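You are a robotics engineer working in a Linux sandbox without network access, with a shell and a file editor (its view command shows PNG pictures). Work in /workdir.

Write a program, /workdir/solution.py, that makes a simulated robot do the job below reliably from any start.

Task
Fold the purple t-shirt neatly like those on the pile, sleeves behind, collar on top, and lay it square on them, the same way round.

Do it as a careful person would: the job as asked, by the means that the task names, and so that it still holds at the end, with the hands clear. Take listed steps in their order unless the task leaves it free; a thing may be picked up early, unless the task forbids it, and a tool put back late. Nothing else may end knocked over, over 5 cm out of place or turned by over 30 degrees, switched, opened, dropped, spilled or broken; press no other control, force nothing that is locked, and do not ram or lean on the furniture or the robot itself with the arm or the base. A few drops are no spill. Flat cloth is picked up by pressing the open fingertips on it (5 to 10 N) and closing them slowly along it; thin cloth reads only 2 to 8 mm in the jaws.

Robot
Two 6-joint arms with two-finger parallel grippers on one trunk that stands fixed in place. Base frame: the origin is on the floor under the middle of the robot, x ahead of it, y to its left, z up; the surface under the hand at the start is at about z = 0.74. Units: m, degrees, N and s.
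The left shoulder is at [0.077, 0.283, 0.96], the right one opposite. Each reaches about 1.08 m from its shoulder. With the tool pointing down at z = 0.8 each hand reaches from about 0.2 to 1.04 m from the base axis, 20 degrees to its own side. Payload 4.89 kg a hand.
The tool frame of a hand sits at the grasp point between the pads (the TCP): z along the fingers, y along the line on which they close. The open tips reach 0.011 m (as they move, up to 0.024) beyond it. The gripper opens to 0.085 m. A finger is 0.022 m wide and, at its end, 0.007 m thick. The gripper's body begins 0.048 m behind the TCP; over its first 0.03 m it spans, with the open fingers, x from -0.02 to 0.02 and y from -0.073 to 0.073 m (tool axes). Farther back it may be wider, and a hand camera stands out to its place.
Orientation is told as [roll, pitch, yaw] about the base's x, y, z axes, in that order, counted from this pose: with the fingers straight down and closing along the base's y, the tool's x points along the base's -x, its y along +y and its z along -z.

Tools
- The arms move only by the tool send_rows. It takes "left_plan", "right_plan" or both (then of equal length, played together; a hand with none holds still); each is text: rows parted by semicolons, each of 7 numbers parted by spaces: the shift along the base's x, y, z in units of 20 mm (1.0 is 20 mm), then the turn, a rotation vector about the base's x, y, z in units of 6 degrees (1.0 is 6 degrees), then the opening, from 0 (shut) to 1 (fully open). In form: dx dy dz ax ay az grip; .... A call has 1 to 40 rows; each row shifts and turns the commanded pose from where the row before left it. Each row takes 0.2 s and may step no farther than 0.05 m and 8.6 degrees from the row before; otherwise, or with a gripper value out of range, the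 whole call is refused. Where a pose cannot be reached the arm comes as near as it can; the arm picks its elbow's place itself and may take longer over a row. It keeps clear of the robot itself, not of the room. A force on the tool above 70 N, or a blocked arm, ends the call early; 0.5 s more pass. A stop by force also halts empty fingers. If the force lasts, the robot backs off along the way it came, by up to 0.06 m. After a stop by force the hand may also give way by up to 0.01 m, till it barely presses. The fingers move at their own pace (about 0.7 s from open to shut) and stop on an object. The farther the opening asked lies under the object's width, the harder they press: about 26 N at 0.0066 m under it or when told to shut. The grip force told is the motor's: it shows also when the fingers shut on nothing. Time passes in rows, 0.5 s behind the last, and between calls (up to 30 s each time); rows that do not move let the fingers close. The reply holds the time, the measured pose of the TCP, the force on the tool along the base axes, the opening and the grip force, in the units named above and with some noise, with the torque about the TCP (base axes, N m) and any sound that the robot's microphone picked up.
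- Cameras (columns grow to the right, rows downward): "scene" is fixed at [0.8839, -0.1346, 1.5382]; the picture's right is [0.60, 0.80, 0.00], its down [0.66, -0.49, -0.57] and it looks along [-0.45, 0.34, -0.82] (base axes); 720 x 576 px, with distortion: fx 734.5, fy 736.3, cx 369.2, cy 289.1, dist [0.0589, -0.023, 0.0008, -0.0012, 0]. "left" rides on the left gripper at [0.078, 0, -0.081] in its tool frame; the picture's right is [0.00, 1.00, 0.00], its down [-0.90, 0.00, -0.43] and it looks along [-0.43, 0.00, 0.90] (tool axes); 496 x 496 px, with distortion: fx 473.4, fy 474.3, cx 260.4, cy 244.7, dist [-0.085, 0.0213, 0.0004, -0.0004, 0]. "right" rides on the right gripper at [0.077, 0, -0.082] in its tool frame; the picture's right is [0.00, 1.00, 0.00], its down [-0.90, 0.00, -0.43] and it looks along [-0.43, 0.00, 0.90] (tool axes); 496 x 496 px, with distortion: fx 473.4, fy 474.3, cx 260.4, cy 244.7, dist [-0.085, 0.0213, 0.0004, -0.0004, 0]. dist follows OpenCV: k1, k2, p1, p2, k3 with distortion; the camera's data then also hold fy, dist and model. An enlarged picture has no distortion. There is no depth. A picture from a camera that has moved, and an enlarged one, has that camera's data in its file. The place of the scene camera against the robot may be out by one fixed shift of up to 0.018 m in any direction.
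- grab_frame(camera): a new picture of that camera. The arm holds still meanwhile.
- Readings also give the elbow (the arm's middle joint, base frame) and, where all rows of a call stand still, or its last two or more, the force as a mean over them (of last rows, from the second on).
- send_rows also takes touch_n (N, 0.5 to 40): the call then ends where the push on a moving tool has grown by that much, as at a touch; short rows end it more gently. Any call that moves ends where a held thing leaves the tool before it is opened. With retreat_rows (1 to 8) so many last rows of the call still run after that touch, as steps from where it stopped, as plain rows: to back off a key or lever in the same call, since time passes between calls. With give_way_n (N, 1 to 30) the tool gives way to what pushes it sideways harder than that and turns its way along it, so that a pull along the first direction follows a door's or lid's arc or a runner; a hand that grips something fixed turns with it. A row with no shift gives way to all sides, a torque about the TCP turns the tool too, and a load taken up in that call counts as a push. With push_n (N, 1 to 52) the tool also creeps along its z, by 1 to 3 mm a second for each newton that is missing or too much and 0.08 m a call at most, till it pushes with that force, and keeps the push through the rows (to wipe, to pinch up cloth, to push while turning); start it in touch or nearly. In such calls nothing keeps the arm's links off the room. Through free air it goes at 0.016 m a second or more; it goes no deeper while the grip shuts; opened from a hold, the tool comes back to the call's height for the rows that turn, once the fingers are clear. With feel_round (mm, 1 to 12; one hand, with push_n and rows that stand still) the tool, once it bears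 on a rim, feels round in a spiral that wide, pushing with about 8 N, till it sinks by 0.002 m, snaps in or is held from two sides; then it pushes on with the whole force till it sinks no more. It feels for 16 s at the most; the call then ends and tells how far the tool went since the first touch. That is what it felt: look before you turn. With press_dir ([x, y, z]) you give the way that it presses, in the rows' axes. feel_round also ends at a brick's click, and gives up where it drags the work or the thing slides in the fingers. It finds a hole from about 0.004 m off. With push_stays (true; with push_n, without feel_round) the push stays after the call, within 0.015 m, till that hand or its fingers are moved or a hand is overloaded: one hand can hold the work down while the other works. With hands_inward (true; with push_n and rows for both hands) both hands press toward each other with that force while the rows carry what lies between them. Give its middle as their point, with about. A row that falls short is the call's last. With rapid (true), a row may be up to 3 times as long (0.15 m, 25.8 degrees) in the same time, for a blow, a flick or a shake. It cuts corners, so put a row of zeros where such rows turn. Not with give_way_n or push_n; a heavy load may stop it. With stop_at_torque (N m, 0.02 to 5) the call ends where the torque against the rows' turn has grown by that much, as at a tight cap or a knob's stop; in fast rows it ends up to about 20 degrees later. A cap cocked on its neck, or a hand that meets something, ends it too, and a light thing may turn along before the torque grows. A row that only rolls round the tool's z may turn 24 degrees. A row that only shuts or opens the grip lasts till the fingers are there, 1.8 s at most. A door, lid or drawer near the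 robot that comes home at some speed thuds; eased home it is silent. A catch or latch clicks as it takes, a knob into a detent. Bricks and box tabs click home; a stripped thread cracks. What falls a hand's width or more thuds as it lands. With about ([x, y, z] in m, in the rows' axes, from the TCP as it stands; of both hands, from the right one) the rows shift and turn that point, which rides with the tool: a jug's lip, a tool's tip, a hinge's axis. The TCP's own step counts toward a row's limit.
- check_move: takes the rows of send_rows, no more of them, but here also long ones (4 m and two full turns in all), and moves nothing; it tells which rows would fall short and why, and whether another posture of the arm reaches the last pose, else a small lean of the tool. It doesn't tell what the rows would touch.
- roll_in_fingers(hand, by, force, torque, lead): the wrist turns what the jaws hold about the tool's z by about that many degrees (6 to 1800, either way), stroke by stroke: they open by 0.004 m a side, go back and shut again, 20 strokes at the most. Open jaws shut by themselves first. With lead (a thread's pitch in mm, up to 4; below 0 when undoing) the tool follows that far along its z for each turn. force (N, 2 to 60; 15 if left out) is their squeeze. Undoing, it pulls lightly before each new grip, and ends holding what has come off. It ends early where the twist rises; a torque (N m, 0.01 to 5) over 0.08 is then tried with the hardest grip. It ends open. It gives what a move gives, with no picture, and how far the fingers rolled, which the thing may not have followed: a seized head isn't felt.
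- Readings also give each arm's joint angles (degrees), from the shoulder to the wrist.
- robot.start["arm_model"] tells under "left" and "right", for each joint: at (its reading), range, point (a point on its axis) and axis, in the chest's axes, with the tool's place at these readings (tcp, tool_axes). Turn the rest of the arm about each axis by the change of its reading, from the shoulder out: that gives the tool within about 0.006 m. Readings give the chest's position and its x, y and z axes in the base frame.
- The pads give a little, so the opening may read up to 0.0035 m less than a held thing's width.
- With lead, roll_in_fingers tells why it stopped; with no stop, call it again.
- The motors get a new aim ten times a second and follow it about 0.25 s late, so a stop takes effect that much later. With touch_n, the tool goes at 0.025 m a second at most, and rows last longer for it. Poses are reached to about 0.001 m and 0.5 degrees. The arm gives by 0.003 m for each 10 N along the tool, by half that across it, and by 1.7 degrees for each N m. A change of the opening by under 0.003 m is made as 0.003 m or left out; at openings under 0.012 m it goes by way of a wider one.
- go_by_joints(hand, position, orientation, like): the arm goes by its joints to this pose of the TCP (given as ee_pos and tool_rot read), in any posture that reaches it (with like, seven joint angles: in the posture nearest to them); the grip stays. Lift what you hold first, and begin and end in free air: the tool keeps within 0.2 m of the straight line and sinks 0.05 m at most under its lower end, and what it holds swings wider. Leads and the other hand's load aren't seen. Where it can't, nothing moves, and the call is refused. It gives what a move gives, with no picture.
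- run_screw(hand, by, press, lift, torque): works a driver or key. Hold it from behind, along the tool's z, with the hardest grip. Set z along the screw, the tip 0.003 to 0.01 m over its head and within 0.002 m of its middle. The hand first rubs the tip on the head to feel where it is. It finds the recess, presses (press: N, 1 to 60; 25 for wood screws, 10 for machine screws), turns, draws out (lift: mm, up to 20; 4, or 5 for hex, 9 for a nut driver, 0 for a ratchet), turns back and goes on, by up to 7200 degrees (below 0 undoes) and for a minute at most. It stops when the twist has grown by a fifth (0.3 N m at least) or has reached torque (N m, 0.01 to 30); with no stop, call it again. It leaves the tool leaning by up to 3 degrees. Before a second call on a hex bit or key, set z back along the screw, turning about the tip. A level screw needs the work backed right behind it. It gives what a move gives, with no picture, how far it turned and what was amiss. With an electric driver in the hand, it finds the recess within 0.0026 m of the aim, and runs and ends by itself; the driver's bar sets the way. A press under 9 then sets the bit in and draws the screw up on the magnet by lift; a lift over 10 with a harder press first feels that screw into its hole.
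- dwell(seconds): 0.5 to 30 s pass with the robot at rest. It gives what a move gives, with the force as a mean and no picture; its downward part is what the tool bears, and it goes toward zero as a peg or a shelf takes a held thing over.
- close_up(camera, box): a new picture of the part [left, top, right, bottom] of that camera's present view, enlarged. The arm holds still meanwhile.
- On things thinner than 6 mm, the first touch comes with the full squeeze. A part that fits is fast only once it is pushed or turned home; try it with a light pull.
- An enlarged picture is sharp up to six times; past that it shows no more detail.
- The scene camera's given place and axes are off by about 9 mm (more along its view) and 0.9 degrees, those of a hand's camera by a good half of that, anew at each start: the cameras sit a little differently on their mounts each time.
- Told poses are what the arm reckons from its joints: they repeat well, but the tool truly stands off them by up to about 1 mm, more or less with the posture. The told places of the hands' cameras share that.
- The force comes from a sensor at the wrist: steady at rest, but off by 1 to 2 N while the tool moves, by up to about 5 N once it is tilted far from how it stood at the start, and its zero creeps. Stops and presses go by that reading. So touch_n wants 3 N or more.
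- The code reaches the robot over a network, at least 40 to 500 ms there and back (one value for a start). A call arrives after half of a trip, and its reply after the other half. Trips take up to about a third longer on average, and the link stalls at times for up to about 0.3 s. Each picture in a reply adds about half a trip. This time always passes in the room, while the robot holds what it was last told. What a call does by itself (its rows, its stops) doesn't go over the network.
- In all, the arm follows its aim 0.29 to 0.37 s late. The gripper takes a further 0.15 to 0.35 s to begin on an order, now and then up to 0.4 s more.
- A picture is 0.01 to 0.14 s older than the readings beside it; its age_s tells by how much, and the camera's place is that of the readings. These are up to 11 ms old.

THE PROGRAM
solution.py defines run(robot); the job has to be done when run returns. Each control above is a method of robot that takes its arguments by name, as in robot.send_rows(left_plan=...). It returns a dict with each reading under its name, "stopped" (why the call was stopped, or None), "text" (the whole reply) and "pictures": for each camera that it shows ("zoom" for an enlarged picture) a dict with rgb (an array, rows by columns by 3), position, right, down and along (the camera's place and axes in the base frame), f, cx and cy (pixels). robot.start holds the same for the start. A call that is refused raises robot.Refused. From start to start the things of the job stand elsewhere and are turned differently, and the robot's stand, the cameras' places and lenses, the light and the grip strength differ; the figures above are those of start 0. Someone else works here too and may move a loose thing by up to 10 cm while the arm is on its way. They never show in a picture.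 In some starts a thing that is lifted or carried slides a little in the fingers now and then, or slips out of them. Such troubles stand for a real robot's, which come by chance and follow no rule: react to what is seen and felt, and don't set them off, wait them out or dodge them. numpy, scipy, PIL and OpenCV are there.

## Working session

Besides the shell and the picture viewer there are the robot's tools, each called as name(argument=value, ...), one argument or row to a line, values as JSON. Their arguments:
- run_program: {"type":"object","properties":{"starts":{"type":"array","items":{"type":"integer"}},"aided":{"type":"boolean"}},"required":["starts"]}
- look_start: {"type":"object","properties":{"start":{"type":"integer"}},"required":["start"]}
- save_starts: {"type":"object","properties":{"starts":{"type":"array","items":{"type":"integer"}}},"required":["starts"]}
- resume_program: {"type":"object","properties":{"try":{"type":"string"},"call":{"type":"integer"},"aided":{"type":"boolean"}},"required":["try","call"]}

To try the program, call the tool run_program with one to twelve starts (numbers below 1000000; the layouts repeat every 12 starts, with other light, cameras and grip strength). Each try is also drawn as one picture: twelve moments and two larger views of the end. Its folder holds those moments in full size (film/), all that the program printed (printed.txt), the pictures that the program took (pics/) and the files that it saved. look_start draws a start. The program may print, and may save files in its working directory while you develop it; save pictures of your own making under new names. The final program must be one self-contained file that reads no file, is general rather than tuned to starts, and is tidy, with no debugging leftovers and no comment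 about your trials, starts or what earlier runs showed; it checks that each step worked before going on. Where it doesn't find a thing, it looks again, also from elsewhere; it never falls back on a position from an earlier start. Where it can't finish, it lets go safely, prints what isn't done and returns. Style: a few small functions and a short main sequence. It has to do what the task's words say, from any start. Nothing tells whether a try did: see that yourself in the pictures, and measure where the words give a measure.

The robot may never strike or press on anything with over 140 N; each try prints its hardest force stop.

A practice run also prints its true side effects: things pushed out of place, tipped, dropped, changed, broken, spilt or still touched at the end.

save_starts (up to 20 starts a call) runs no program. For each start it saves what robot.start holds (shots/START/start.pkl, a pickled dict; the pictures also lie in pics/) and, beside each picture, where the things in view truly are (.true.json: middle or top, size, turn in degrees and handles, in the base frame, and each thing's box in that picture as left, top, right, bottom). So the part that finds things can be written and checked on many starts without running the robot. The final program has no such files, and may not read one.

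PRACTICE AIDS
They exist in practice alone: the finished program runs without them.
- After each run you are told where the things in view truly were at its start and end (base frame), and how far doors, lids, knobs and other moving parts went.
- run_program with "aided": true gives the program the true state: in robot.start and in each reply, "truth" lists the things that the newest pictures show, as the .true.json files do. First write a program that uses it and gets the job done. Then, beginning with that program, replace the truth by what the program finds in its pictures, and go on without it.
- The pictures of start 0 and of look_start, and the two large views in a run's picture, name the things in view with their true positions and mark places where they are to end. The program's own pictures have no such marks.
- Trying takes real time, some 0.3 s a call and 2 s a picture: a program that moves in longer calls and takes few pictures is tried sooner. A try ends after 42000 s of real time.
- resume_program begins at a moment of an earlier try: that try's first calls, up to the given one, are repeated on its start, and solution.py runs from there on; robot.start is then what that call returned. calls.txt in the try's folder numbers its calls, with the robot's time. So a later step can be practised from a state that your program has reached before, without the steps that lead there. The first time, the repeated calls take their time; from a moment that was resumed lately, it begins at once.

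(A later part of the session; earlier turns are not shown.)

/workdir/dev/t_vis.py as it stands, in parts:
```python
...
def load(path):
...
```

```bash
cd /workdir/dev; cat digest.sh; cat t_stroke.py; cat show.py; cat t_true.py; ls ../runs | tail -15; ls ../runs/023_start247 | head -50
```

```text
#!/bin/sh
for d in $(ls -d /workdir/runs/$1_start* | sort -V); do echo "== ${d##*start}"; grep "^##" $d/log.txt | grep -v "## table\|## side\|## hem\|## lift\|## over\|## done\|## extra" | sed -E 's/Hold\(.*//; s/\{.*//; s/## //' | python3 -c "
import sys,re
print(re.sub(r' +',' ',re.sub(r'-?\d\.\d+e[-+]\d+',lambda m:'%.3f'%float(m[0]),';'.join(l.strip() for l in sys.stdin))).replace('0.','.'))"; done
"""t_stroke.py RUN starts: sequence of top views on the pile with truth"""
exec(open('/workdir/dev/t_vis.py').read()); import re
rows=[]
for k in sys.argv[2].split(','):
    d=f'/workdir/runs/{sys.argv[1]}_start{k}'; L=open(d+'/log.txt').read()
    n=[float(x) for x in re.findall(r'-?\d+\.\d*',[l for l in L.split('\n') if l.startswith('## table')][0])]
    pile=Pile(Frame(np.array(n[:2]),unit(n[2:4])),n[4],n[5])
    fs=sorted(glob.glob(d+'/v???_done_right.png')+glob.glob(d+'/v???_extra_right.png')); row=[]; prev=None
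    T=max((t for f in glob.glob(d+'/v0??_init_*.json') for t in (json.load(open(f)).get('truth') or []) if t['name']=='folded purple t-shirt'),key=lambda t:t['centre'][2]); F=Frame(np.array(T['centre'][:2]),heading(T['yaw']+90))
    for f in fs[0::2]:
        P=load(f[:-4]); B=[t for t in P['truth'] if t['name']=='purple t-shirt'][0]
        if prev is not None and np.linalg.norm(np.subtract(prev['corners'],B['corners']))<0.002: continue
        prev=B; cb=F.local(np.array(B['corners'])[:,:2])*1000; cb=cb[np.argsort(cb[:,0])]
        print(k,os.path.basename(f)[:9] if 0 else f[-20:-10],'neck',(F.local(B['neck'][:2])*1000).round(),round(B['neck'][2]*1000-782),'hem',(F.local(np.array(B['own_corners'])[:2,:2])[:,0]*1000).round(),'near',cb[:2,0].round(),'far',cb[2:,0].round(),'mid',(F.local(B['centre'][:2])*1000).round(),'h',round(B['top_z']*1000-782))
        v=top_view(P,0.80); g=np.stack(np.meshgrid(np.arange(0.15,-0.14,-0.0005),np.arange(0.13,-0.13,-0.0005),indexing='ij'),-1)
        c=np.float32((pile.frame.world(g)-ORIGIN)/CELL); im=cv2.remap(v.rgb,c[...,1],c[...,0],cv2.INTER_CUBIC)
        im=np.uint8(np.clip(np.float32(im)*(125/np.median(im[200:440,160:400].mean(2))),0,255))
        cv2.rectangle(im,(264-189,292-229),(264+189,292+229),(255,0,0),1); cv2.putText(im,k+' '+str(len(row)),(4,30),0,1,(255,0,0),2); row.append(im)
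    rows.append(row)
m=max(map(len,rows)); sheet([im for r in rows for im in r+[r[0]*0]*(m-len(r))],m,float(sys.argv[3]))
"""show.py RUN stages(comma) starts(comma or all) size scale [cols]: top views (robot's view, far = up) of the first survey picture(s) per stage"""
exec(open('/workdir/dev/t_vis.py').read())
import re
run,stages,starts,size,scale=sys.argv[1],sys.argv[2].split(','),sys.argv[3],int(sys.argv[4]),float(sys.argv[5])
dirs=sorted(glob.glob(f'/workdir/runs/{run}_start*'),key=lambda d:int(d.split('start')[-1]))
if starts!='all': dirs=[d for d in dirs if d.split('start')[-1] in starts.split(',')]
ims=[]
for d in dirs:
    for st in stages:
        if st=='flat': st=sorted(re.sub(r'.*v\d+_(.*)_\w+\.png',r'\1',f) for f in glob.glob(d+'/v*_spread?_*.png'))[-1]
        fs=sorted(glob.glob(d+f'/v???_{st}_left.png')+glob.glob(d+f'/v???_{st}_right.png'))
        if not fs:
            if len(stages)>1: ims.append(np.zeros((size,size,3),np.uint8))
            continue
        P=[load(f[:-4]) for f in fs]; v=mosaic(P[:1] if st.startswith('done') else P[:2],0.795 if st.startswith('done') else 0.748)
        T=[t for t in (P[0].get('truth') or []) if t['name']=='purple t-shirt'] if not isinstance(P[0].get('truth'),np.ndarray) else []
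        B=blobs(solid(v.purple),0.008)
        if not B: ims.append(np.zeros((size,size,3),np.uint8)); continue
        c=P[0]['position'][:2]+P[0]['along'][:2]*(P[0]['position'][2]-0.74)/-P[0]['along'][2]
        sh=min(B,key=lambda b:np.linalg.norm(points_of(b).mean(0)-c))
        im=np.uint8(np.clip(np.float32(v.rgb)*(125/np.median(v.rgb[sh].mean(1))),0,255))
        im=crop(im,sh,size)[::-1,::-1].copy()
        cv2.putText(im,d.split('start')[-1]+' '+st,(4,int(16/scale)),0,0.5/scale,(255,0,0),max(1,int(1.5/scale)))
        ims.append(im)
sheet(ims,int(sys.argv[6]) if len(sys.argv)>6 else len(stages),scale)
"""true geometry of the bundle on the table and on the pile (mm, in the true top shirt's frame)"""
import json,glob,re,sys,numpy as np
def tr(f,name): return [t for t in (json.load(open(f)).get('truth') or []) if t['name']==name]
for run in sys.argv[1].split(','):
  R=[]
  for d in sorted(glob.glob(f'/workdir/runs/{run}_start*'),key=lambda d:int(d.split('start')[-1])):
    L=open(d+'/log.txt').read(); a=sorted(glob.glob(d+'/v???_hem_left.json')); b=sorted(glob.glob(d+'/v???_done_right.json'))
    if not a or not b or '## back' in L: continue
    P=max((t for f in glob.glob(d+'/v0??_init_*.json') for t in tr(f,'folded purple t-shirt')),key=lambda t:t['centre'][2])
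    m=re.findall(r'## measure \[(.*?)\]',L)[1].split(); ang=np.radians(float(m[3])); y=np.radians(P['yaw']+90)
    A=tr(a[0],'purple t-shirt')[0]; B=tr(b[0],'purple t-shirt')[0]
    def loc(p,o,g): return 1000*(np.array(p)[...,:2]-o[:2])@np.array([[np.cos(g),np.sin(g)],[-np.sin(g),np.cos(g)]]).T
    ca=loc(A['corners'],A['neck'],ang); ha=loc(A['own_corners'][:2],A['neck'],ang)
    cb=loc(B['corners'],P['centre'],y); nb=loc(B['neck'],P['centre'],y); hb=loc(B['own_corners'][:2],P['centre'],y); mb=loc(B['centre'],P['centre'],y)
    near=cb[np.argsort(cb[:,0])[:2]]; far=cb[np.argsort(cb[:,0])[2:]]
    r=[1000*float(m[0]),-np.sort(ca[:,0])[:2].mean(),-ha[:,0].mean(),nb[0]-near[:,0].mean(),nb[0]-hb[:,0].mean(),*nb,*mb,*near[np.argsort(near[:,1])].ravel(),*far[np.argsort(far[:,1])].ravel(),1000*(B['top_z']-0.782),1000*(A['top_z']-0.74)]; R.append(r)
    print(d[-3:],'L %d table: neck-fold %d neck-hem %3d | pile: neck-fold %d neck-hem %3d | neck %3d %3d mid %3d %3d near %4d %4d, %4d %3d far %3d %4d, %3d %3d h %d (%d)'%tuple(np.round(r)))
  print('mean',np.mean(R,0).round().astype(int).tolist())
022_start237
022_start238
022_start239
023_start240
023_start241
023_start242
023_start243
023_start244
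023_start245
023_start246
023_start247
023_start248
023_start249
023_start250
023_start251
calls.txt
film
film.png
log.txt
pics
printed.txt
solution.py
v002_init_left.json
v002_init_left.png
v004_init_right.json
v004_init_right.png
v006_init_left.json
v006_init_left.png
v008_init_left.json
v008_init_left.png
v010_init_left.json
v010_init_left.png
v012_init_left.json
v012_init_left.png
v014_init_left.json
v014_init_left.png
v016_init_left.json
v016_init_left.png
v018_init_right.json
v018_init_right.png
v020_init_right.json
v020_init_right.png
v022_init_right.json
v022_init_right.png
v024_init_right.json
v024_init_right.png
v026_init_right.json
v026_init_right.png
v028_init_right.json
v028_init_right.png
v030_init_right.json
v030_init_right.png
v032_init_right.json
v032_init_right.png
v034_init_left.json
v034_init_left.png
v036_init_right.json
v036_init_right.png
v038_table_left.json
v038_table_left.png
v049_spread0_left.json
v049_spread0_left.png
v051_spread0_left.json
v051_spread0_left.png
v062_spread1_left.json
```

```bash
cd /workdir/dev; ./digest.sh 023; python3 t_true.py 022,023; python3 t_stroke.py 023 240,243,244,246,249 0.62
```

```text
== 240
spread 0 [-] tips58;spread 1 [.776 .300 .400 75] hem0;spread 2 [.887 .303 .434 175] flat None;measure [ .418 .193 .961 176.664] [ .217 -.002];measure [ .229 .192 .969 177.664] [.119 . ];stack (26, 0);layers left 0 8.0;layers right 0 8.4;final [-.022 .007 .031 .876 .015 .989] [-.107 -.106] [.121 .1 ];stroke .05;stroke .075
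== 241
spread 0 [-] tips58;spread 1 [.784 .288 .410 75] hem0;spread 2 [.910 .283 .438 180] shoulders72;spread 3 [.777 .307 .363 65 UP] hem0F;spread 4 [.902 .311 .443 180] flat None;mishap the hands cannot both reach the shirt's side
== 242
spread 0 [-] tips58;spread 1 [.766 .280 .400 80] hem0;spread 2 [.933 .306 .440 175] flat None;measure [ .419 .181 .995 176.257] [.218 .003];measure [ .234 .181 .993 177.257] [.122 .004];stack (26, 0);layers left 0 6.6;layers right 0 4.6;final [-.026 .002 .039 .842 .008 .994] [-.117 -.093] [.115 .099];stroke .05;final [-.022 .003 .035 .882 .011 .989] [-.116 -.093] [.117 .099];stroke .05;stroke .075
== 243
spread 0 [-] tips58;spread 1 [.816 .235 .407 80] hem0;spread 2 [.878 .283 .439 180] flat None;measure [ .425 .185 .978 179.364] [ .219 -.004];measure [ .22 .198 .954 168.864] [ .113 -.001];stack (26, 0);layers left 0 7.9;layers right 0 6.5;final [-.028 .007 .039 .872 .009 .972] [-.105 -.097] [.115 .108];stroke .075;stroke .05
== 244
spread 0 [-] tips58;spread 1 [.841 .304 .412 80] hem0;spread 2 [.935 .318 .438 180] flat None;measure [ .422 .18 1.004 -179.237] [.219 .007];measure [ .227 .183 .995 -178.737] [.119 .007];stack (26, 0);layers left 0 8.0;layers right 0 8.8;final [-.027 -.001 .032 .887 .009 1.003] [-.109 -.098] [.116 .094];stroke .05;stroke .075
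== 245
spread 0 [-] tips58;mishap stopped in row 5 (left hand): the held thing left the tool; the commanded pose is now the measured one;spread 1 [-] tips58;spread 2 [.771 .270 .409 75] hem0;spread 3 [.926 .308 .452 -175] flat None;measure [ .423 .183 .992 -177.696] [.22 .001];measure [ .226 .188 .988 179.804] [.119 .004];stack (26, 0);layers left 10 7.9;layers right 0 8.9;final [-.017 -.003 .035 .889 .019 .973] [-.102 -.102] [.126 .096];stroke .075;stroke .05
== 246
spread 0 [-] tips58;spread 1 [.855 .265 .421 85] hem0;spread 2 [.907 .288 .440 180] flat None;measure [.421 .172 .994 179.000] [.217 .006];measure [.229 .177 .990 178.500] [.12 .008];stack (26, 0);layers left 0 8.9;layers right 0 7.2;final [-.026 .002 .035 .903 .011 1.009] [-.11 -.088] [.117 .103];stroke .05;stroke .075
== 247
spread 0 [-] tips58;spread 1 [.840 .296 .409 80] hem0;spread 2 [.924 .316 .447 -175] flat None;missed ['left'];measure [ .424 .186 .987 -176.979] [.22 .01];measure [ .222 .191 .983 176.521] [.116 .009];stack (26, 0);layers left 0 8.200;layers right 0 8.200;final [-.004 -.001 .036 .888 .031 .969] [-.101 -.102] [.136 .096];mishap the shirt does not lie smooth and square on the pile;stroke .075;stroke .05
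== 248
spread 0 [-] tips58;spread 1 [.784 .283 .410 80] hem0;spread 2 [.900 .308 .435 180] flat None;measure [.419 .170 .997 176.900] [.218 .001];measure [.230 .175 .986 175.900] [.121 .005];stack (26, 42);layers left 0 7.2;layers right 0 7.5;final [-.027 -.001 .04 .789 .008 .996] [-.116 -.092] [.114 .09 ];stroke .05;final [-.019 . .034 .886 .014 .991] [-.115 -.093] [.12 .091];stroke .05;stroke .075
== 249
spread 0 [-] tips58;spread 1 [.827 .264 .425 85] hem0;spread 2 [.920 .294 .440 175] flat None;measure [.422 .176 .990 179.500] [ .217 -.005];measure [ .231 .18 .984 177.027] [ .12 -.001];stack (26, 0);layers left 0 7.7;layers right 0 7.3;final [. .011 .046 .854 .031 .956] [-.104 -.094] [.137 .106];mishap the shirt does not lie smooth and square on the pile;stroke .075;stroke .05
== 250
spread 0 [-] tips58;mishap stopped in row 5 (left hand): the held thing left the tool; the commanded pose is now the measured one;spread 1 [-] tips58;spread 2 [-] tips58;spread 3 [.700 .299 .351 59] shoulders72;mishap the cloth has slipped from the fingers;spread 4 [-] tips58;spread 5 [-] tips58;mishap the shirt did not come to lie flat
== 251
spread 0 [-] tips58;spread 1 [.777 .304 .397 75] hem0;spread 2 [.918 .316 .440 180] flat None;measure [ .423 .181 .988 179.244] [.221 .011];measure [ .226 .184 .971 172.744] [.118 .008];stack (26, 0);layers left 0 8.7;layers right 0 8.1;final [-.033 .008 .033 .887 . .997] [-.115 -.091] [.106 .099];stroke .075;final [-.023 .009 .035 .914 .007 .991] [-.113 -.093] [.113 .099];stroke .075;stroke .05
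228 L 227 table: neck-fold 220 neck-hem  41 | pile: neck-fold 201 neck-hem  13 | neck  97 -13 mid -11   3 near -107  -75,  -99  97 far  84  -92,  93  77 h 42 (39)
229 L 219 table: neck-fold 213 neck-hem  48 | pile: neck-fold 181 neck-hem  35 | neck  87 -13 mid -23 -10 near -107  -93,  -81  99 far  88  -81,  88  62 h 48 (50)
230 L 230 table: neck-fold 223 neck-hem  56 | pile: neck-fold 205 neck-hem  32 | neck 106  -8 mid -10   1 near -105  -78,  -91 100 far  96  -80, 100  78 h 41 (47)
231 L 227 table: neck-fold 223 neck-hem  53 | pile: neck-fold 205 neck-hem  33 | neck 106  -2 mid -13   6 near  -98  -87, -100 108 far  89  -89,  98  82 h 38 (47)
232 L 236 table: neck-fold 229 neck-hem  58 | pile: neck-fold 220 neck-hem  45 | neck 112  -8 mid -13   2 near -109  -93, -107 106 far  86  -99,  88  96 h 40 (52)
233 L 229 table: neck-fold 224 neck-hem  56 | pile: neck-fold 198 neck-hem  25 | neck  90  -6 mid -16   6 near -111  -74, -105 111 far  86  -90,  82  88 h 49 (47)
234 L 225 table: neck-fold 222 neck-hem  54 | pile: neck-fold 216 neck-hem  38 | neck 108   3 mid -10   3 near -107  -89, -109  84 far  88  -82,  87  88 h 37 (41)
236 L 237 table: neck-fold 234 neck-hem  59 | pile: neck-fold 222 neck-hem  40 | neck 110 -13 mid -14  -1 near -110  -90, -114  97 far 106  -75,  92  79 h 34 (40)
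238 L 229 table: neck-fold 224 neck-hem  60 | pile: neck-fold 215 neck-hem  52 | neck 111   6 mid -12   3 near -104  -88, -103  96 far  98  -80,  88  87 h 38 (46)
239 L 236 table: neck-fold 226 neck-hem  60 | pile: neck-fold 205 neck-hem  90 | neck  98  -9 mid -29  14 near -123  -30,  -92 113 far  92  -82,  89  73 h 55 (41)
mean [230, 224, 55, 207, 40, 103, -6, -15, 3, -108, -80, -100, 101, 91, -85, 91, 81, 42, 45]
240 L 229 table: neck-fold 223 neck-hem  46 | pile: neck-fold 212 neck-hem  26 | neck 107   0 mid  -9  -6 near -103  -94, -108  91 far 101  -82,  82  92 h 38 (39)
242 L 234 table: neck-fold 224 neck-hem  54 | pile: neck-fold 209 neck-hem  34 | neck  94   0 mid -20   2 near -116  -83, -114  97 far  96  -84,  82  80 h 35 (37)
243 L 220 table: neck-fold 215 neck-hem  42 | pile: neck-fold 198 neck-hem  25 | neck 101   5 mid  -9   7 near -105  -84,  -88 103 far  89  -90,  75  95 h 42 (46)
244 L 227 table: neck-fold 217 neck-hem  38 | pile: neck-fold 208 neck-hem  20 | neck 103 -10 mid -12  -6 near -106  -90, -105  94 far  89  -94,  92  85 h 36 (39)
245 L 226 table: neck-fold 218 neck-hem  36 | pile: neck-fold 186 neck-hem  -4 | neck  89  -3 mid  -2  -3 near  -93  -99, -101  87 far 101  -92,  84  92 h 49 (41)
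246 L 229 table: neck-fold 226 neck-hem  58 | pile: neck-fold 216 neck-hem  44 | neck 110  -3 mid -12   9 near -112  -76, -102 100 far  96  -84,  93  82 h 40 (42)
247 L 222 table: neck-fold 216 neck-hem  39 | pile: neck-fold 207 neck-hem  29 | neck 125 -15 mid  11  -6 near  -82  -97,  -82  88 far 105  -82, 105  84 h 43 (40)
248 L 230 table: neck-fold 226 neck-hem  46 | pile: neck-fold 210 neck-hem  26 | neck  97  -2 mid -17  -1 near -111  -91, -114  87 far  93  -79,  86  75 h 37 (43)
249 L 231 table: neck-fold 223 neck-hem  57 | pile: neck-fold 176 neck-hem   7 | neck 101 -11 mid  13   3 near  -85  -73,  -63 107 far 108  -85, 128  66 h 49 (48)
251 L 226 table: neck-fold 221 neck-hem  38 | pile: neck-fold 202 neck-hem  16 | neck  90  -8 mid -19   0 near -114  -78, -109  97 far  83  -81,  67  89 h 37 (39)
mean [227, 221, 45, 202, 22, 102, -5, -8, 0, -103, -86, -99, 95, 96, -85, 90, 84, 41, 41]
240 /v105_done neck [107.  -0.] 1 hem [85. 77.] near [-108. -103.] far [ 82. 101.] mid [-9. -6.] h 38
240 v116_extra neck [112.   0.] 1 hem [86. 77.] near [-104. -101.] far [ 85. 107.] mid [-6. -6.] h 39
240 v123_extra neck [118.  -0.] -1 hem [86. 77.] near [-100.  -99.] far [102. 110.] mid [-4. -6.] h 39
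243 /v103_done neck [101.   5.] 5 hem [77. 75.] near [-105.  -88.] far [75. 89.] mid [-9.  7.] h 42
243 v114_extra neck [108.   7.] 2 hem [80. 76.] near [-102.  -87.] far [78. 99.] mid [-6.  7.] h 39
243 v121_extra neck [107.   6.] 2 hem [80. 76.] near [-99. -86.] far [ 79. 100.] mid [-5.  7.] h 39
244 /v105_done neck [103. -10.] 1 hem [88. 78.] near [-106. -105.] far [89. 92.] mid [-12.  -6.] h 36
244 v116_extra neck [109.  -8.] 1 hem [88. 79.] near [-103. -102.] far [92. 93.] mid [-9. -6.] h 37
244 v123_extra neck [112.  -9.] 1 hem [89. 79.] near [-101. -100.] far [93. 94.] mid [-8. -5.] h 37
246 /v105_done neck [110.  -3.] 4 hem [81. 49.] near [-112. -102.] far [93. 96.] mid [-12.   9.] h 40
246 v116_extra neck [115.  -7.] 1 hem [81. 50.] near [-109.  -97.] far [100. 104.] mid [-8.  9.] h 38
246 v123_extra neck [117.  -8.] 1 hem [81. 51.] near [-109.  -96.] far [101. 105.] mid [-8.  9.] h 38
249 /v103_done neck [101. -11.] 39 hem [116.  73.] near [-85. -63.] far [108. 128.] mid [13.  3.] h 49
249 v117_extra neck [137. -10.] 15 hem [116.  73.] near [-81. -62.] far [111. 129.] mid [15.  3.] h 46
249 v124_extra neck [139.  -9.] 10 hem [116.  74.] near [-76. -62.] far [121. 129.] mid [17.  3.] h 44
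```

View /tmp/a.png

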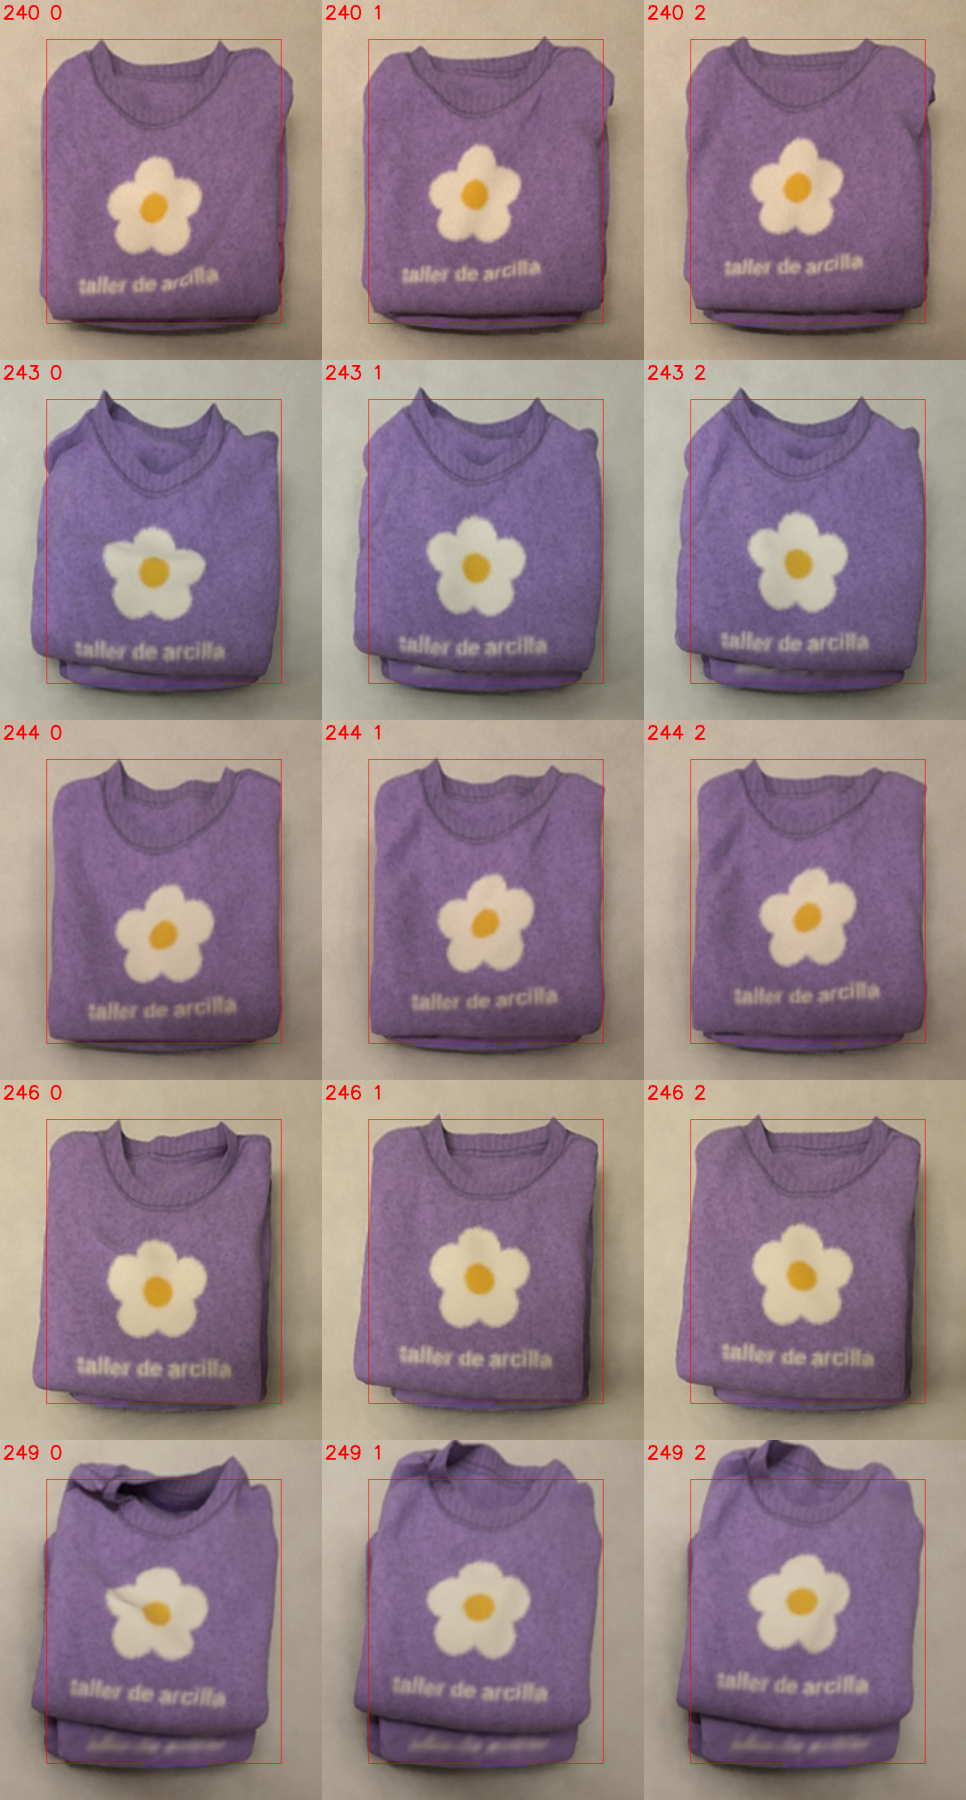

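```bash
cd /workdir/runs; for k in 240 244 245 247 249; do echo == $k; awk '/## over/{f=1} f{print} /## done/{if(f)exit}' 023_start$k/log.txt | cut -c1-330; done
```

```text
== 240
## over
[99 v099_over_left] {'own_corners': [[0.382, -0.268, 0.999], [0.39, -0.345, 0.993], [0.407, -0.382, 0.886], [0.38, -0.311, 0.96]], 'neck': [0.365, -0.305, 0.985], 'lies_open': 0.09, 'top_z': 1.006}
[100 v100_over_right] {'own_corners': [[0.382, -0.268, 0.999], [0.39, -0.345, 0.992], [0.401, -0.382, 0.885], [0.379, -0.311, 0.96]], 'neck': [0.365, -0.305, 0.985], 'lies_open': 0.09, 'top_z': 1.006}
[101 send13 t=193.5 real=5153] l: [0.552, -0.212, 0.829] [0, 0, -85] F=[-0.6, 0.0, 0.6] w=0.008 r: [0.574, -0.365, 0.829] [0, 0, 96] F=[-0.6, 0.2, 0.7] w=0.0084 
[102 send8 t=195.9 real=5301] l: [0.632, -0.204, 0.868] [0, 0, -85] F=[0.1, 0.3, 0.0] w=0.026 r: [0.655, -0.357, 0.868] [0, 0, 96] F=[0.0, 0.5, -0.3] w=0.0252 
[103 send3 t=197.3 real=5308] l: [0.632, -0.204, 0.988] [0, 0, -85] F=[0.0, 0.4, -0.6] w=0.026 r: [0.654, -0.357, 0.989] [0, 0, 96] F=[-0.2, 0.3, -0.5] w=0.0252 
## done
== 244
## over
[99 v099_over_left] {'own_corners': [[0.426, -0.22, 1.004], [0.432, -0.283, 1.003], [0.432, -0.316, 0.919], [0.437, -0.295, 0.935]], 'neck': [0.411, -0.273, 0.99], 'lies_open': 0.08, 'top_z': 1.012}
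[100 v100_over_right] {'own_corners': [[0.426, -0.22, 1.004], [0.431, -0.283, 1.003], [0.437, -0.315, 0.92], [0.44, -0.295, 0.935]], 'neck': [0.411, -0.273, 0.989], 'lies_open': 0.08, 'top_z': 1.012}
[101 send13 t=205.6 real=5615] l: [0.592, -0.17, 0.829] [0, 0, -84] F=[-0.6, -0.1, 0.7] w=0.0085 r: [0.615, -0.313, 0.828] [0, 0, 96] F=[-0.8, 0.1, 0.3] w=0.0088 
[102 send8 t=208.1 real=5791] l: [0.672, -0.162, 0.868] [0, 0, -84] F=[-0.3, -0.1, 0.3] w=0.0253 r: [0.694, -0.305, 0.868] [0, 0, 96] F=[-0.2, -0.2, -0.4] w=0.026 
[103 send3 t=209.5 real=5796] l: [0.673, -0.162, 0.988] [0, 0, -84] F=[-0.2, -0.1, 0.0] w=0.0253 r: [0.695, -0.306, 0.989] [0, 0, 96] F=[-0.1, -0.5, -0.1] w=0.026 
## done
== 245
## over
[110 v110_over_left] {'own_corners': [[0.37, -0.542, 0.989], [0.354, -0.622, 1.01], [0.389, -0.6, 0.917], [0.365, -0.595, 0.961]], 'neck': [0.359, -0.576, 0.973], 'lies_open': 0.09, 'top_z': 1.014}
[111 v111_over_right] {'own_corners': [[0.37, -0.542, 0.989], [0.354, -0.622, 1.01], [0.389, -0.6, 0.917], [0.365, -0.595, 0.961]], 'neck': [0.359, -0.576, 0.973], 'lies_open': 0.08, 'top_z': 1.014}
[112 send15 t=211.1 real=5981] l: [0.556, -0.513, 0.819] [-22, 54, 68] F=[-3.7, 0.1, 1.9] w=0.0079 r: [0.535, -0.681, 0.828] [0, 0, 79] F=[-1.1, 1.4, 1.7] w=0.0089 
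[113 send12 t=215.2 real=6109] l: [0.608, -0.486, 0.856] [-32, 58, 61] F=[-1.9, 0.7, -1.7] w=0.0252 r: [0.613, -0.697, 0.868] [0, 0, 79] F=[-0.1, 0.4, -0.3] w=0.0259 
[114 send3 t=216.4 real=6112] l: [0.608, -0.486, 0.976] [-32, 58, 61] F=[-1.8, 1.0, -1.2] w=0.0252 r: [0.613, -0.697, 0.988] [0, 0, 79] F=[-0.4, 0.0, -0.1] w=0.0259 
## done
== 247
## over
[104 v104_over_left] {'own_corners': [[0.45, -0.409, 1.01], [0.471, -0.45, 0.99], [0.49, -0.461, 0.919], [0.484, -0.444, 0.926]], 'neck': [0.447, -0.45, 0.988], 'lies_open': 0.08, 'top_z': 1.01}
[105 v105_over_right] {'own_corners': [[0.45, -0.409, 1.01], [0.471, -0.45, 0.989], [0.494, -0.459, 0.92], [0.487, -0.443, 0.927]], 'neck': [0.446, -0.45, 0.987], 'lies_open': 0.09, 'top_z': 1.01}
[106 send14 t=213.8 real=5773] l: [0.581, -0.287, 0.827] [0, 0, -66] F=[0.5, -0.8, 0.6] w=0.0082 r: [0.653, -0.422, 0.827] [0, 0, 115] F=[-0.9, 0.3, 1.0] w=0.0082 
[107 send8 t=216.3 real=5920] l: [0.654, -0.253, 0.866] [0, 0, -66] F=[-0.1, -0.3, 0.9] w=0.0261 r: [0.726, -0.389, 0.867] [0, 0, 115] F=[0.1, 0.1, -0.7] w=0.0261 
[108 send3 t=217.8 real=5942] l: [0.652, -0.25, 0.988] [2, -6, -66] F=[0.7, 0.2, 0.9] w=0.0261 r: [0.727, -0.388, 0.987] [0, 0, 115] F=[-0.2, -0.1, -0.6] w=0.0261 
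## done
== 249
## over
[97 v097_over_left] {'own_corners': [[0.433, -0.238, 1.006], [0.469, -0.28, 0.984], [0.492, -0.315, 0.934], [0.467, -0.248, 0.912]], 'neck': [0.443, -0.277, 0.983], 'lies_open': 0.09, 'top_z': 1.015}
[98 v098_over_right] {'own_corners': [[0.433, -0.237, 1.006], [0.469, -0.28, 0.984], [0.488, -0.318, 0.934], [0.462, -0.252, 0.911]], 'neck': [0.443, -0.277, 0.983], 'lies_open': 0.08, 'top_z': 1.015}
[99 send13 t=199.0 real=5197] l: [0.565, -0.113, 0.829] [0, 0, -57] F=[0.0, -0.4, -0.5] w=0.0077 r: [0.646, -0.228, 0.829] [0, 0, 123] F=[-1.0, 0.0, 0.7] w=0.0073 
[100 send8 t=201.4 real=5341] l: [0.633, -0.068, 0.869] [0, 0, -57] F=[-0.4, -0.4, -0.5] w=0.0255 r: [0.715, -0.184, 0.868] [0, 0, 123] F=[0.0, -0.2, -0.7] w=0.0253 
[101 send3 t=202.8 real=5368] l: [0.632, -0.068, 0.989] [0, 0, -57] F=[-0.2, 0.6, -0.9] w=0.0255 r: [0.714, -0.185, 0.988] [0, 0, 123] F=[0.3, 0.1, -0.3] w=0.0253 
## done
```

```bash
cd /workdir/runs; ls 023_start249/film; cat 023_start249/printed.txt | tail -30; cd ../dev; cat mont.py; python3 show.py 023 hem 240,244,245,247,249,242 300 1.3 3
```

```text
00_0s.png
01_23s.png
02_34s.png
03_57s.png
04_75s.png
05_90s.png
06_112s.png
07_132s.png
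08_158s.png
09_189s.png
10_211s.png
11_249s.png
import sys, cv2, numpy as np, glob
def mont(files,out,cols=4,h=400,label=True):
    ims=[]
    for f in files:
        m=cv2.imread(f); m=cv2.resize(m,(int(m.shape[1]*h/m.shape[0]),h),interpolation=cv2.INTER_AREA)
        if label: cv2.putText(m,f.split('start')[-1].replace('/pics','').replace('.png','').replace('.jpg',''),(4,14),0,0.45,(0,0,255),1)
        ims.append(m)
    w=max(m.shape[1] for m in ims)
    ims=[np.pad(m,((0,0),(0,w-m.shape[1]),(0,0))) for m in ims]
    while len(ims)%cols: ims.append(np.zeros_like(ims[0]))
    cv2.imwrite(out,np.vstack([np.hstack(ims[i:i+cols]) for i in range(0,len(ims),cols)]))
if __name__=="__main__":
    mont(sys.argv[3:],'/tmp/a.png',int(sys.argv[1]),int(sys.argv[2]))
```

View /tmp/a.png

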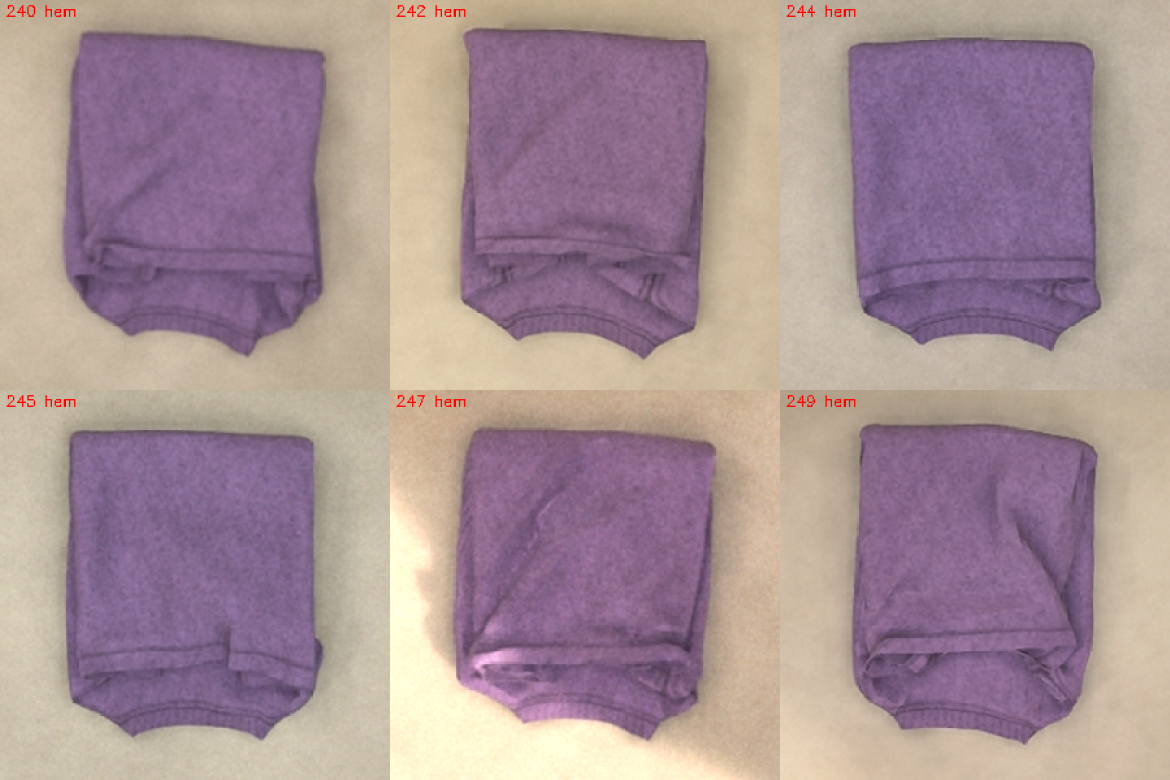

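```bash
cd /workdir/runs; python3 ../dev/mont.py 4 400 023_start240/v*_over_*.png 023_start244/v*_over_*.png 023_start247/v*_over_*.png 023_start249/v*_over_*.png 023_start245/v*_over_*.png 022_start228/v*_over_*.png
```

```text
(no output)
```

View /tmp/a.png

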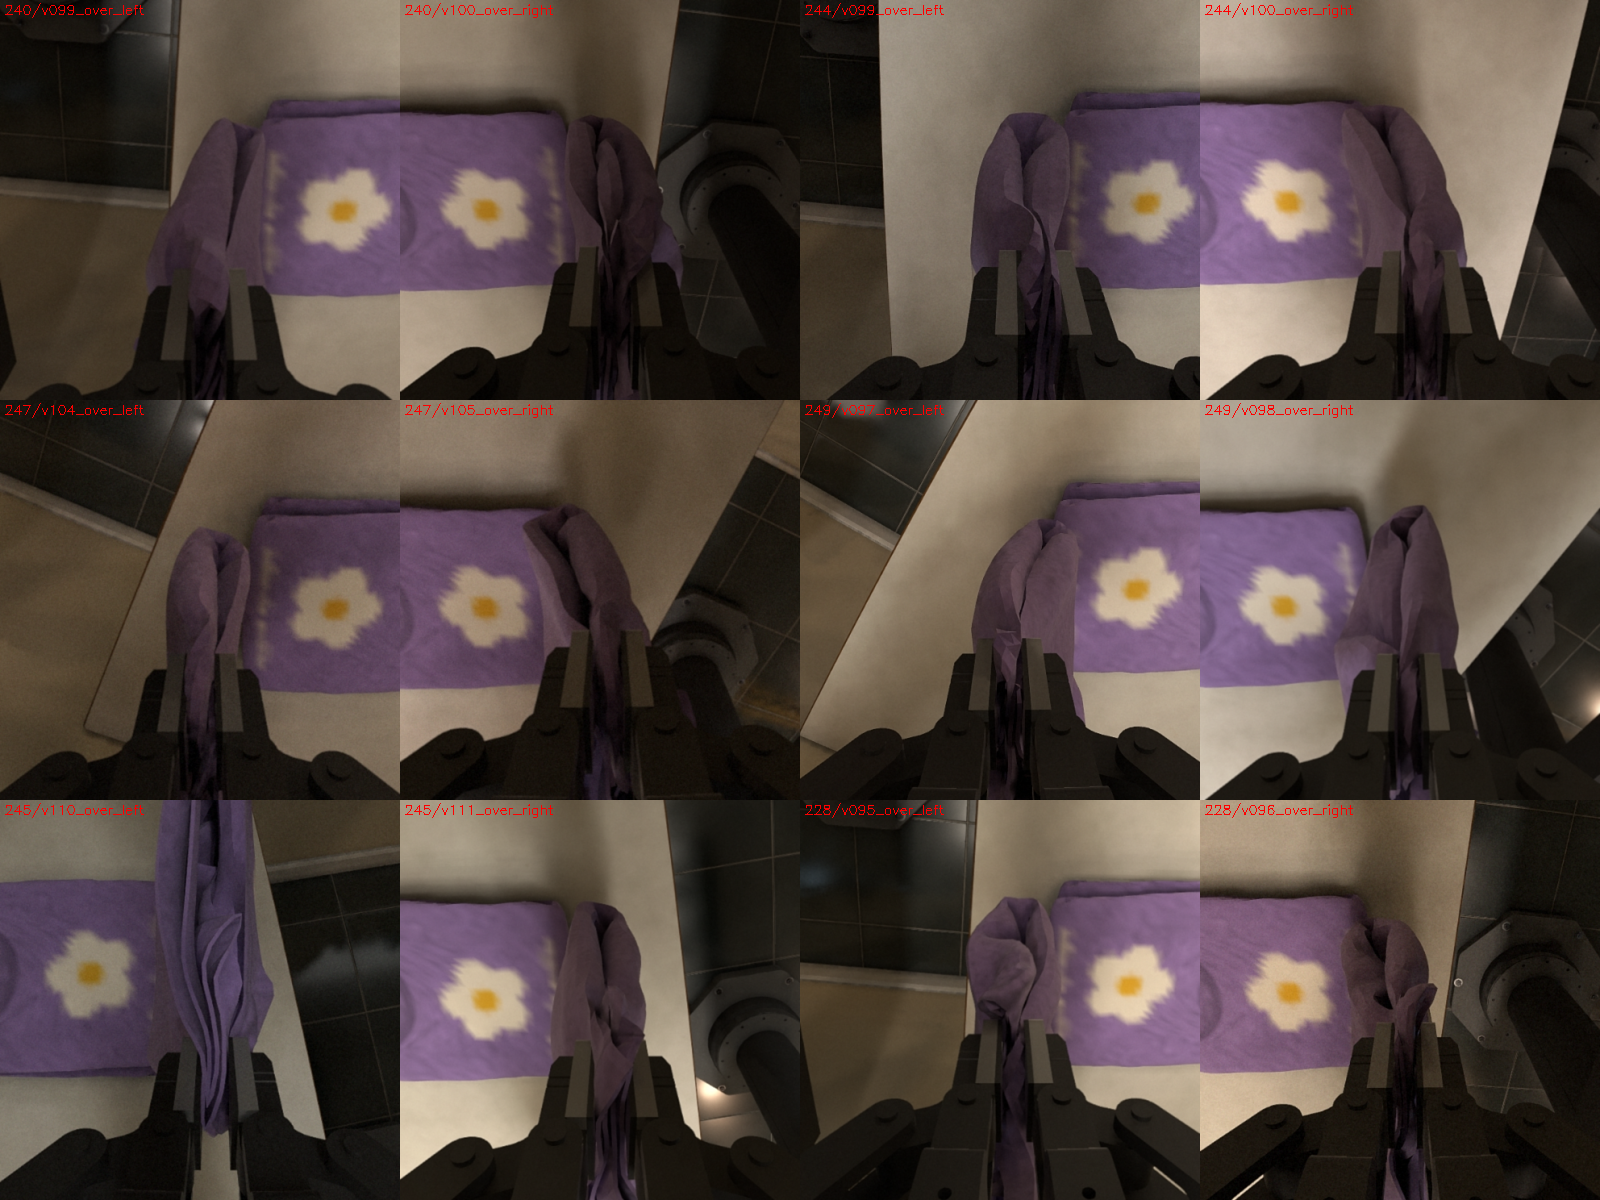

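```bash
cd /workdir/runs; python3 - <<'E'
import json,glob,re,numpy as np
print([t for t in json.load(open('023_start249/v097_over_left.json'))['truth'] if t['name']=='purple t-shirt'][0])
for d in sorted(glob.glob('02[23]_start*'),key=lambda d:d[-3:]):
    f=sorted(glob.glob(d+'/v*_over_right.json'))
    if not f: continue
    J=json.load(open(f[0])); t=[t for t in J['truth'] if t['name']=='purple t-shirt'][0]; hp=np.array(J['hand_pose'])
    L=open(d+'/log.txt').read(); n=[float(x) for x in re.findall(r'-?\d+\.\d*',[l for l in L.split('\n') if l.startswith('## table')][0])]
    ax=np.array(n[2:4]); b=sorted(glob.glob(d+'/v???_done_right.json')); B=[t for t in json.load(open(b[0]))['truth'] if t['name']=='purple t-shirt'][0]
    near=np.sort((np.array(B['corners'])[:,:2]-n[:2])@ax)[:2]
    print(d[-3:],'piletop %.3f'%n[6],'hang %.3f'%(hp[2]-n[6]-0.05),'top-tips %3d'%(1000*(t['top_z']-hp[2])),'size',t.get('size'),'c-tips %d'%(1000*(t['centre'][2]-hp[2])),'c along %d'%(1000*(np.array(t['centre'][:2])-hp[:2])@ax),'| near',(near*1000).round(),'neck',round(1000*(np.array(B['neck'][:2])-n[:2])@ax),'pile yaw',round(np.degrees(np.arctan2(ax[1],ax[0]))))
E
```

```text
{'name': 'purple t-shirt', 'centre': [0.463, -0.268, 0.913], 'corners': [[0.4, -0.199, 0.954], [0.496, -0.345, 0.912], [0.532, -0.321, 0.845], [0.452, -0.184, 0.831]], 'top_z': 1.015, 'own_corners': [[0.433, -0.238, 1.006], [0.469, -0.28, 0.984], [0.492, -0.315, 0.934], [0.467, -0.248, 0.912]], 'lies_open': 0.09, 'neck': [0.443, -0.277, 0.983]}
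228 piletop 0.774 hang 0.155 top-tips  34 size None c-tips -66 c along 5 | near [-104.  -95.] neck 101 pile yaw 6
229 piletop 0.773 hang 0.150 top-tips  37 size None c-tips -70 c along 10 | near [-98. -76.] neck 94 pile yaw 32
230 piletop 0.774 hang 0.160 top-tips  31 size None c-tips -71 c along 6 | near [-101.  -90.] neck 109 pile yaw -20
231 piletop 0.774 hang 0.153 top-tips  32 size None c-tips -67 c along 6 | near [-99. -94.] neck 109 pile yaw 2
232 piletop 0.774 hang 0.159 top-tips  31 size None c-tips -67 c along 7 | near [-106. -105.] neck 115 pile yaw 7
233 piletop 0.773 hang 0.158 top-tips  22 size None c-tips -77 c along 7 | near [-106. -100.] neck 95 pile yaw -10
234 piletop 0.774 hang 0.152 top-tips  30 size None c-tips -68 c along 7 | near [-105. -105.] neck 111 pile yaw -12
236 piletop 0.774 hang 0.162 top-tips  31 size None c-tips -71 c along -4 | near [-108. -106.] neck 115 pile yaw -23
238 piletop 0.773 hang 0.156 top-tips  30 size None c-tips -69 c along 8 | near [-97. -97.] neck 117 pile yaw 3
239 piletop 0.773 hang 0.173 top-tips  26 size None c-tips -98 c along 8 | near [-118.  -87.] neck 103 pile yaw 10
240 piletop 0.774 hang 0.152 top-tips  29 size None c-tips -67 c along 0 | near [-105. -100.] neck 109 pile yaw 6
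242 piletop 0.773 hang 0.166 top-tips  31 size None c-tips -80 c along 1 | near [-113. -110.] neck 98 pile yaw -19
243 piletop 0.774 hang 0.143 top-tips  40 size None c-tips -59 c along 9 | near [-100.  -84.] neck 105 pile yaw 3
244 piletop 0.774 hang 0.155 top-tips  33 size None c-tips -65 c along 5 | near [-104. -101.] neck 106 pile yaw 6
245 piletop 0.774 hang 0.154 top-tips  35 size None c-tips -65 c along 4 | near [-99. -88.] neck 92 pile yaw -11
246 piletop 0.775 hang 0.160 top-tips  28 size None c-tips -76 c along 5 | near [-108.  -99.] neck 113 pile yaw -13
247 piletop 0.773 hang 0.149 top-tips  38 size None c-tips -59 c along 6 | near [-78. -77.] neck 129 pile yaw 24
248 piletop 0.774 hang 0.162 top-tips  20 size None c-tips -73 c along -4 | near [-109. -106.] neck 102 pile yaw -24
249 piletop 0.774 hang 0.156 top-tips  35 size None c-tips -66 c along 1 | near [-81. -59.] neck 106 pile yaw 34
251 piletop 0.774 hang 0.153 top-tips  30 size None c-tips -72 c along 0 | near [-109. -105.] neck 95 pile yaw 10
```

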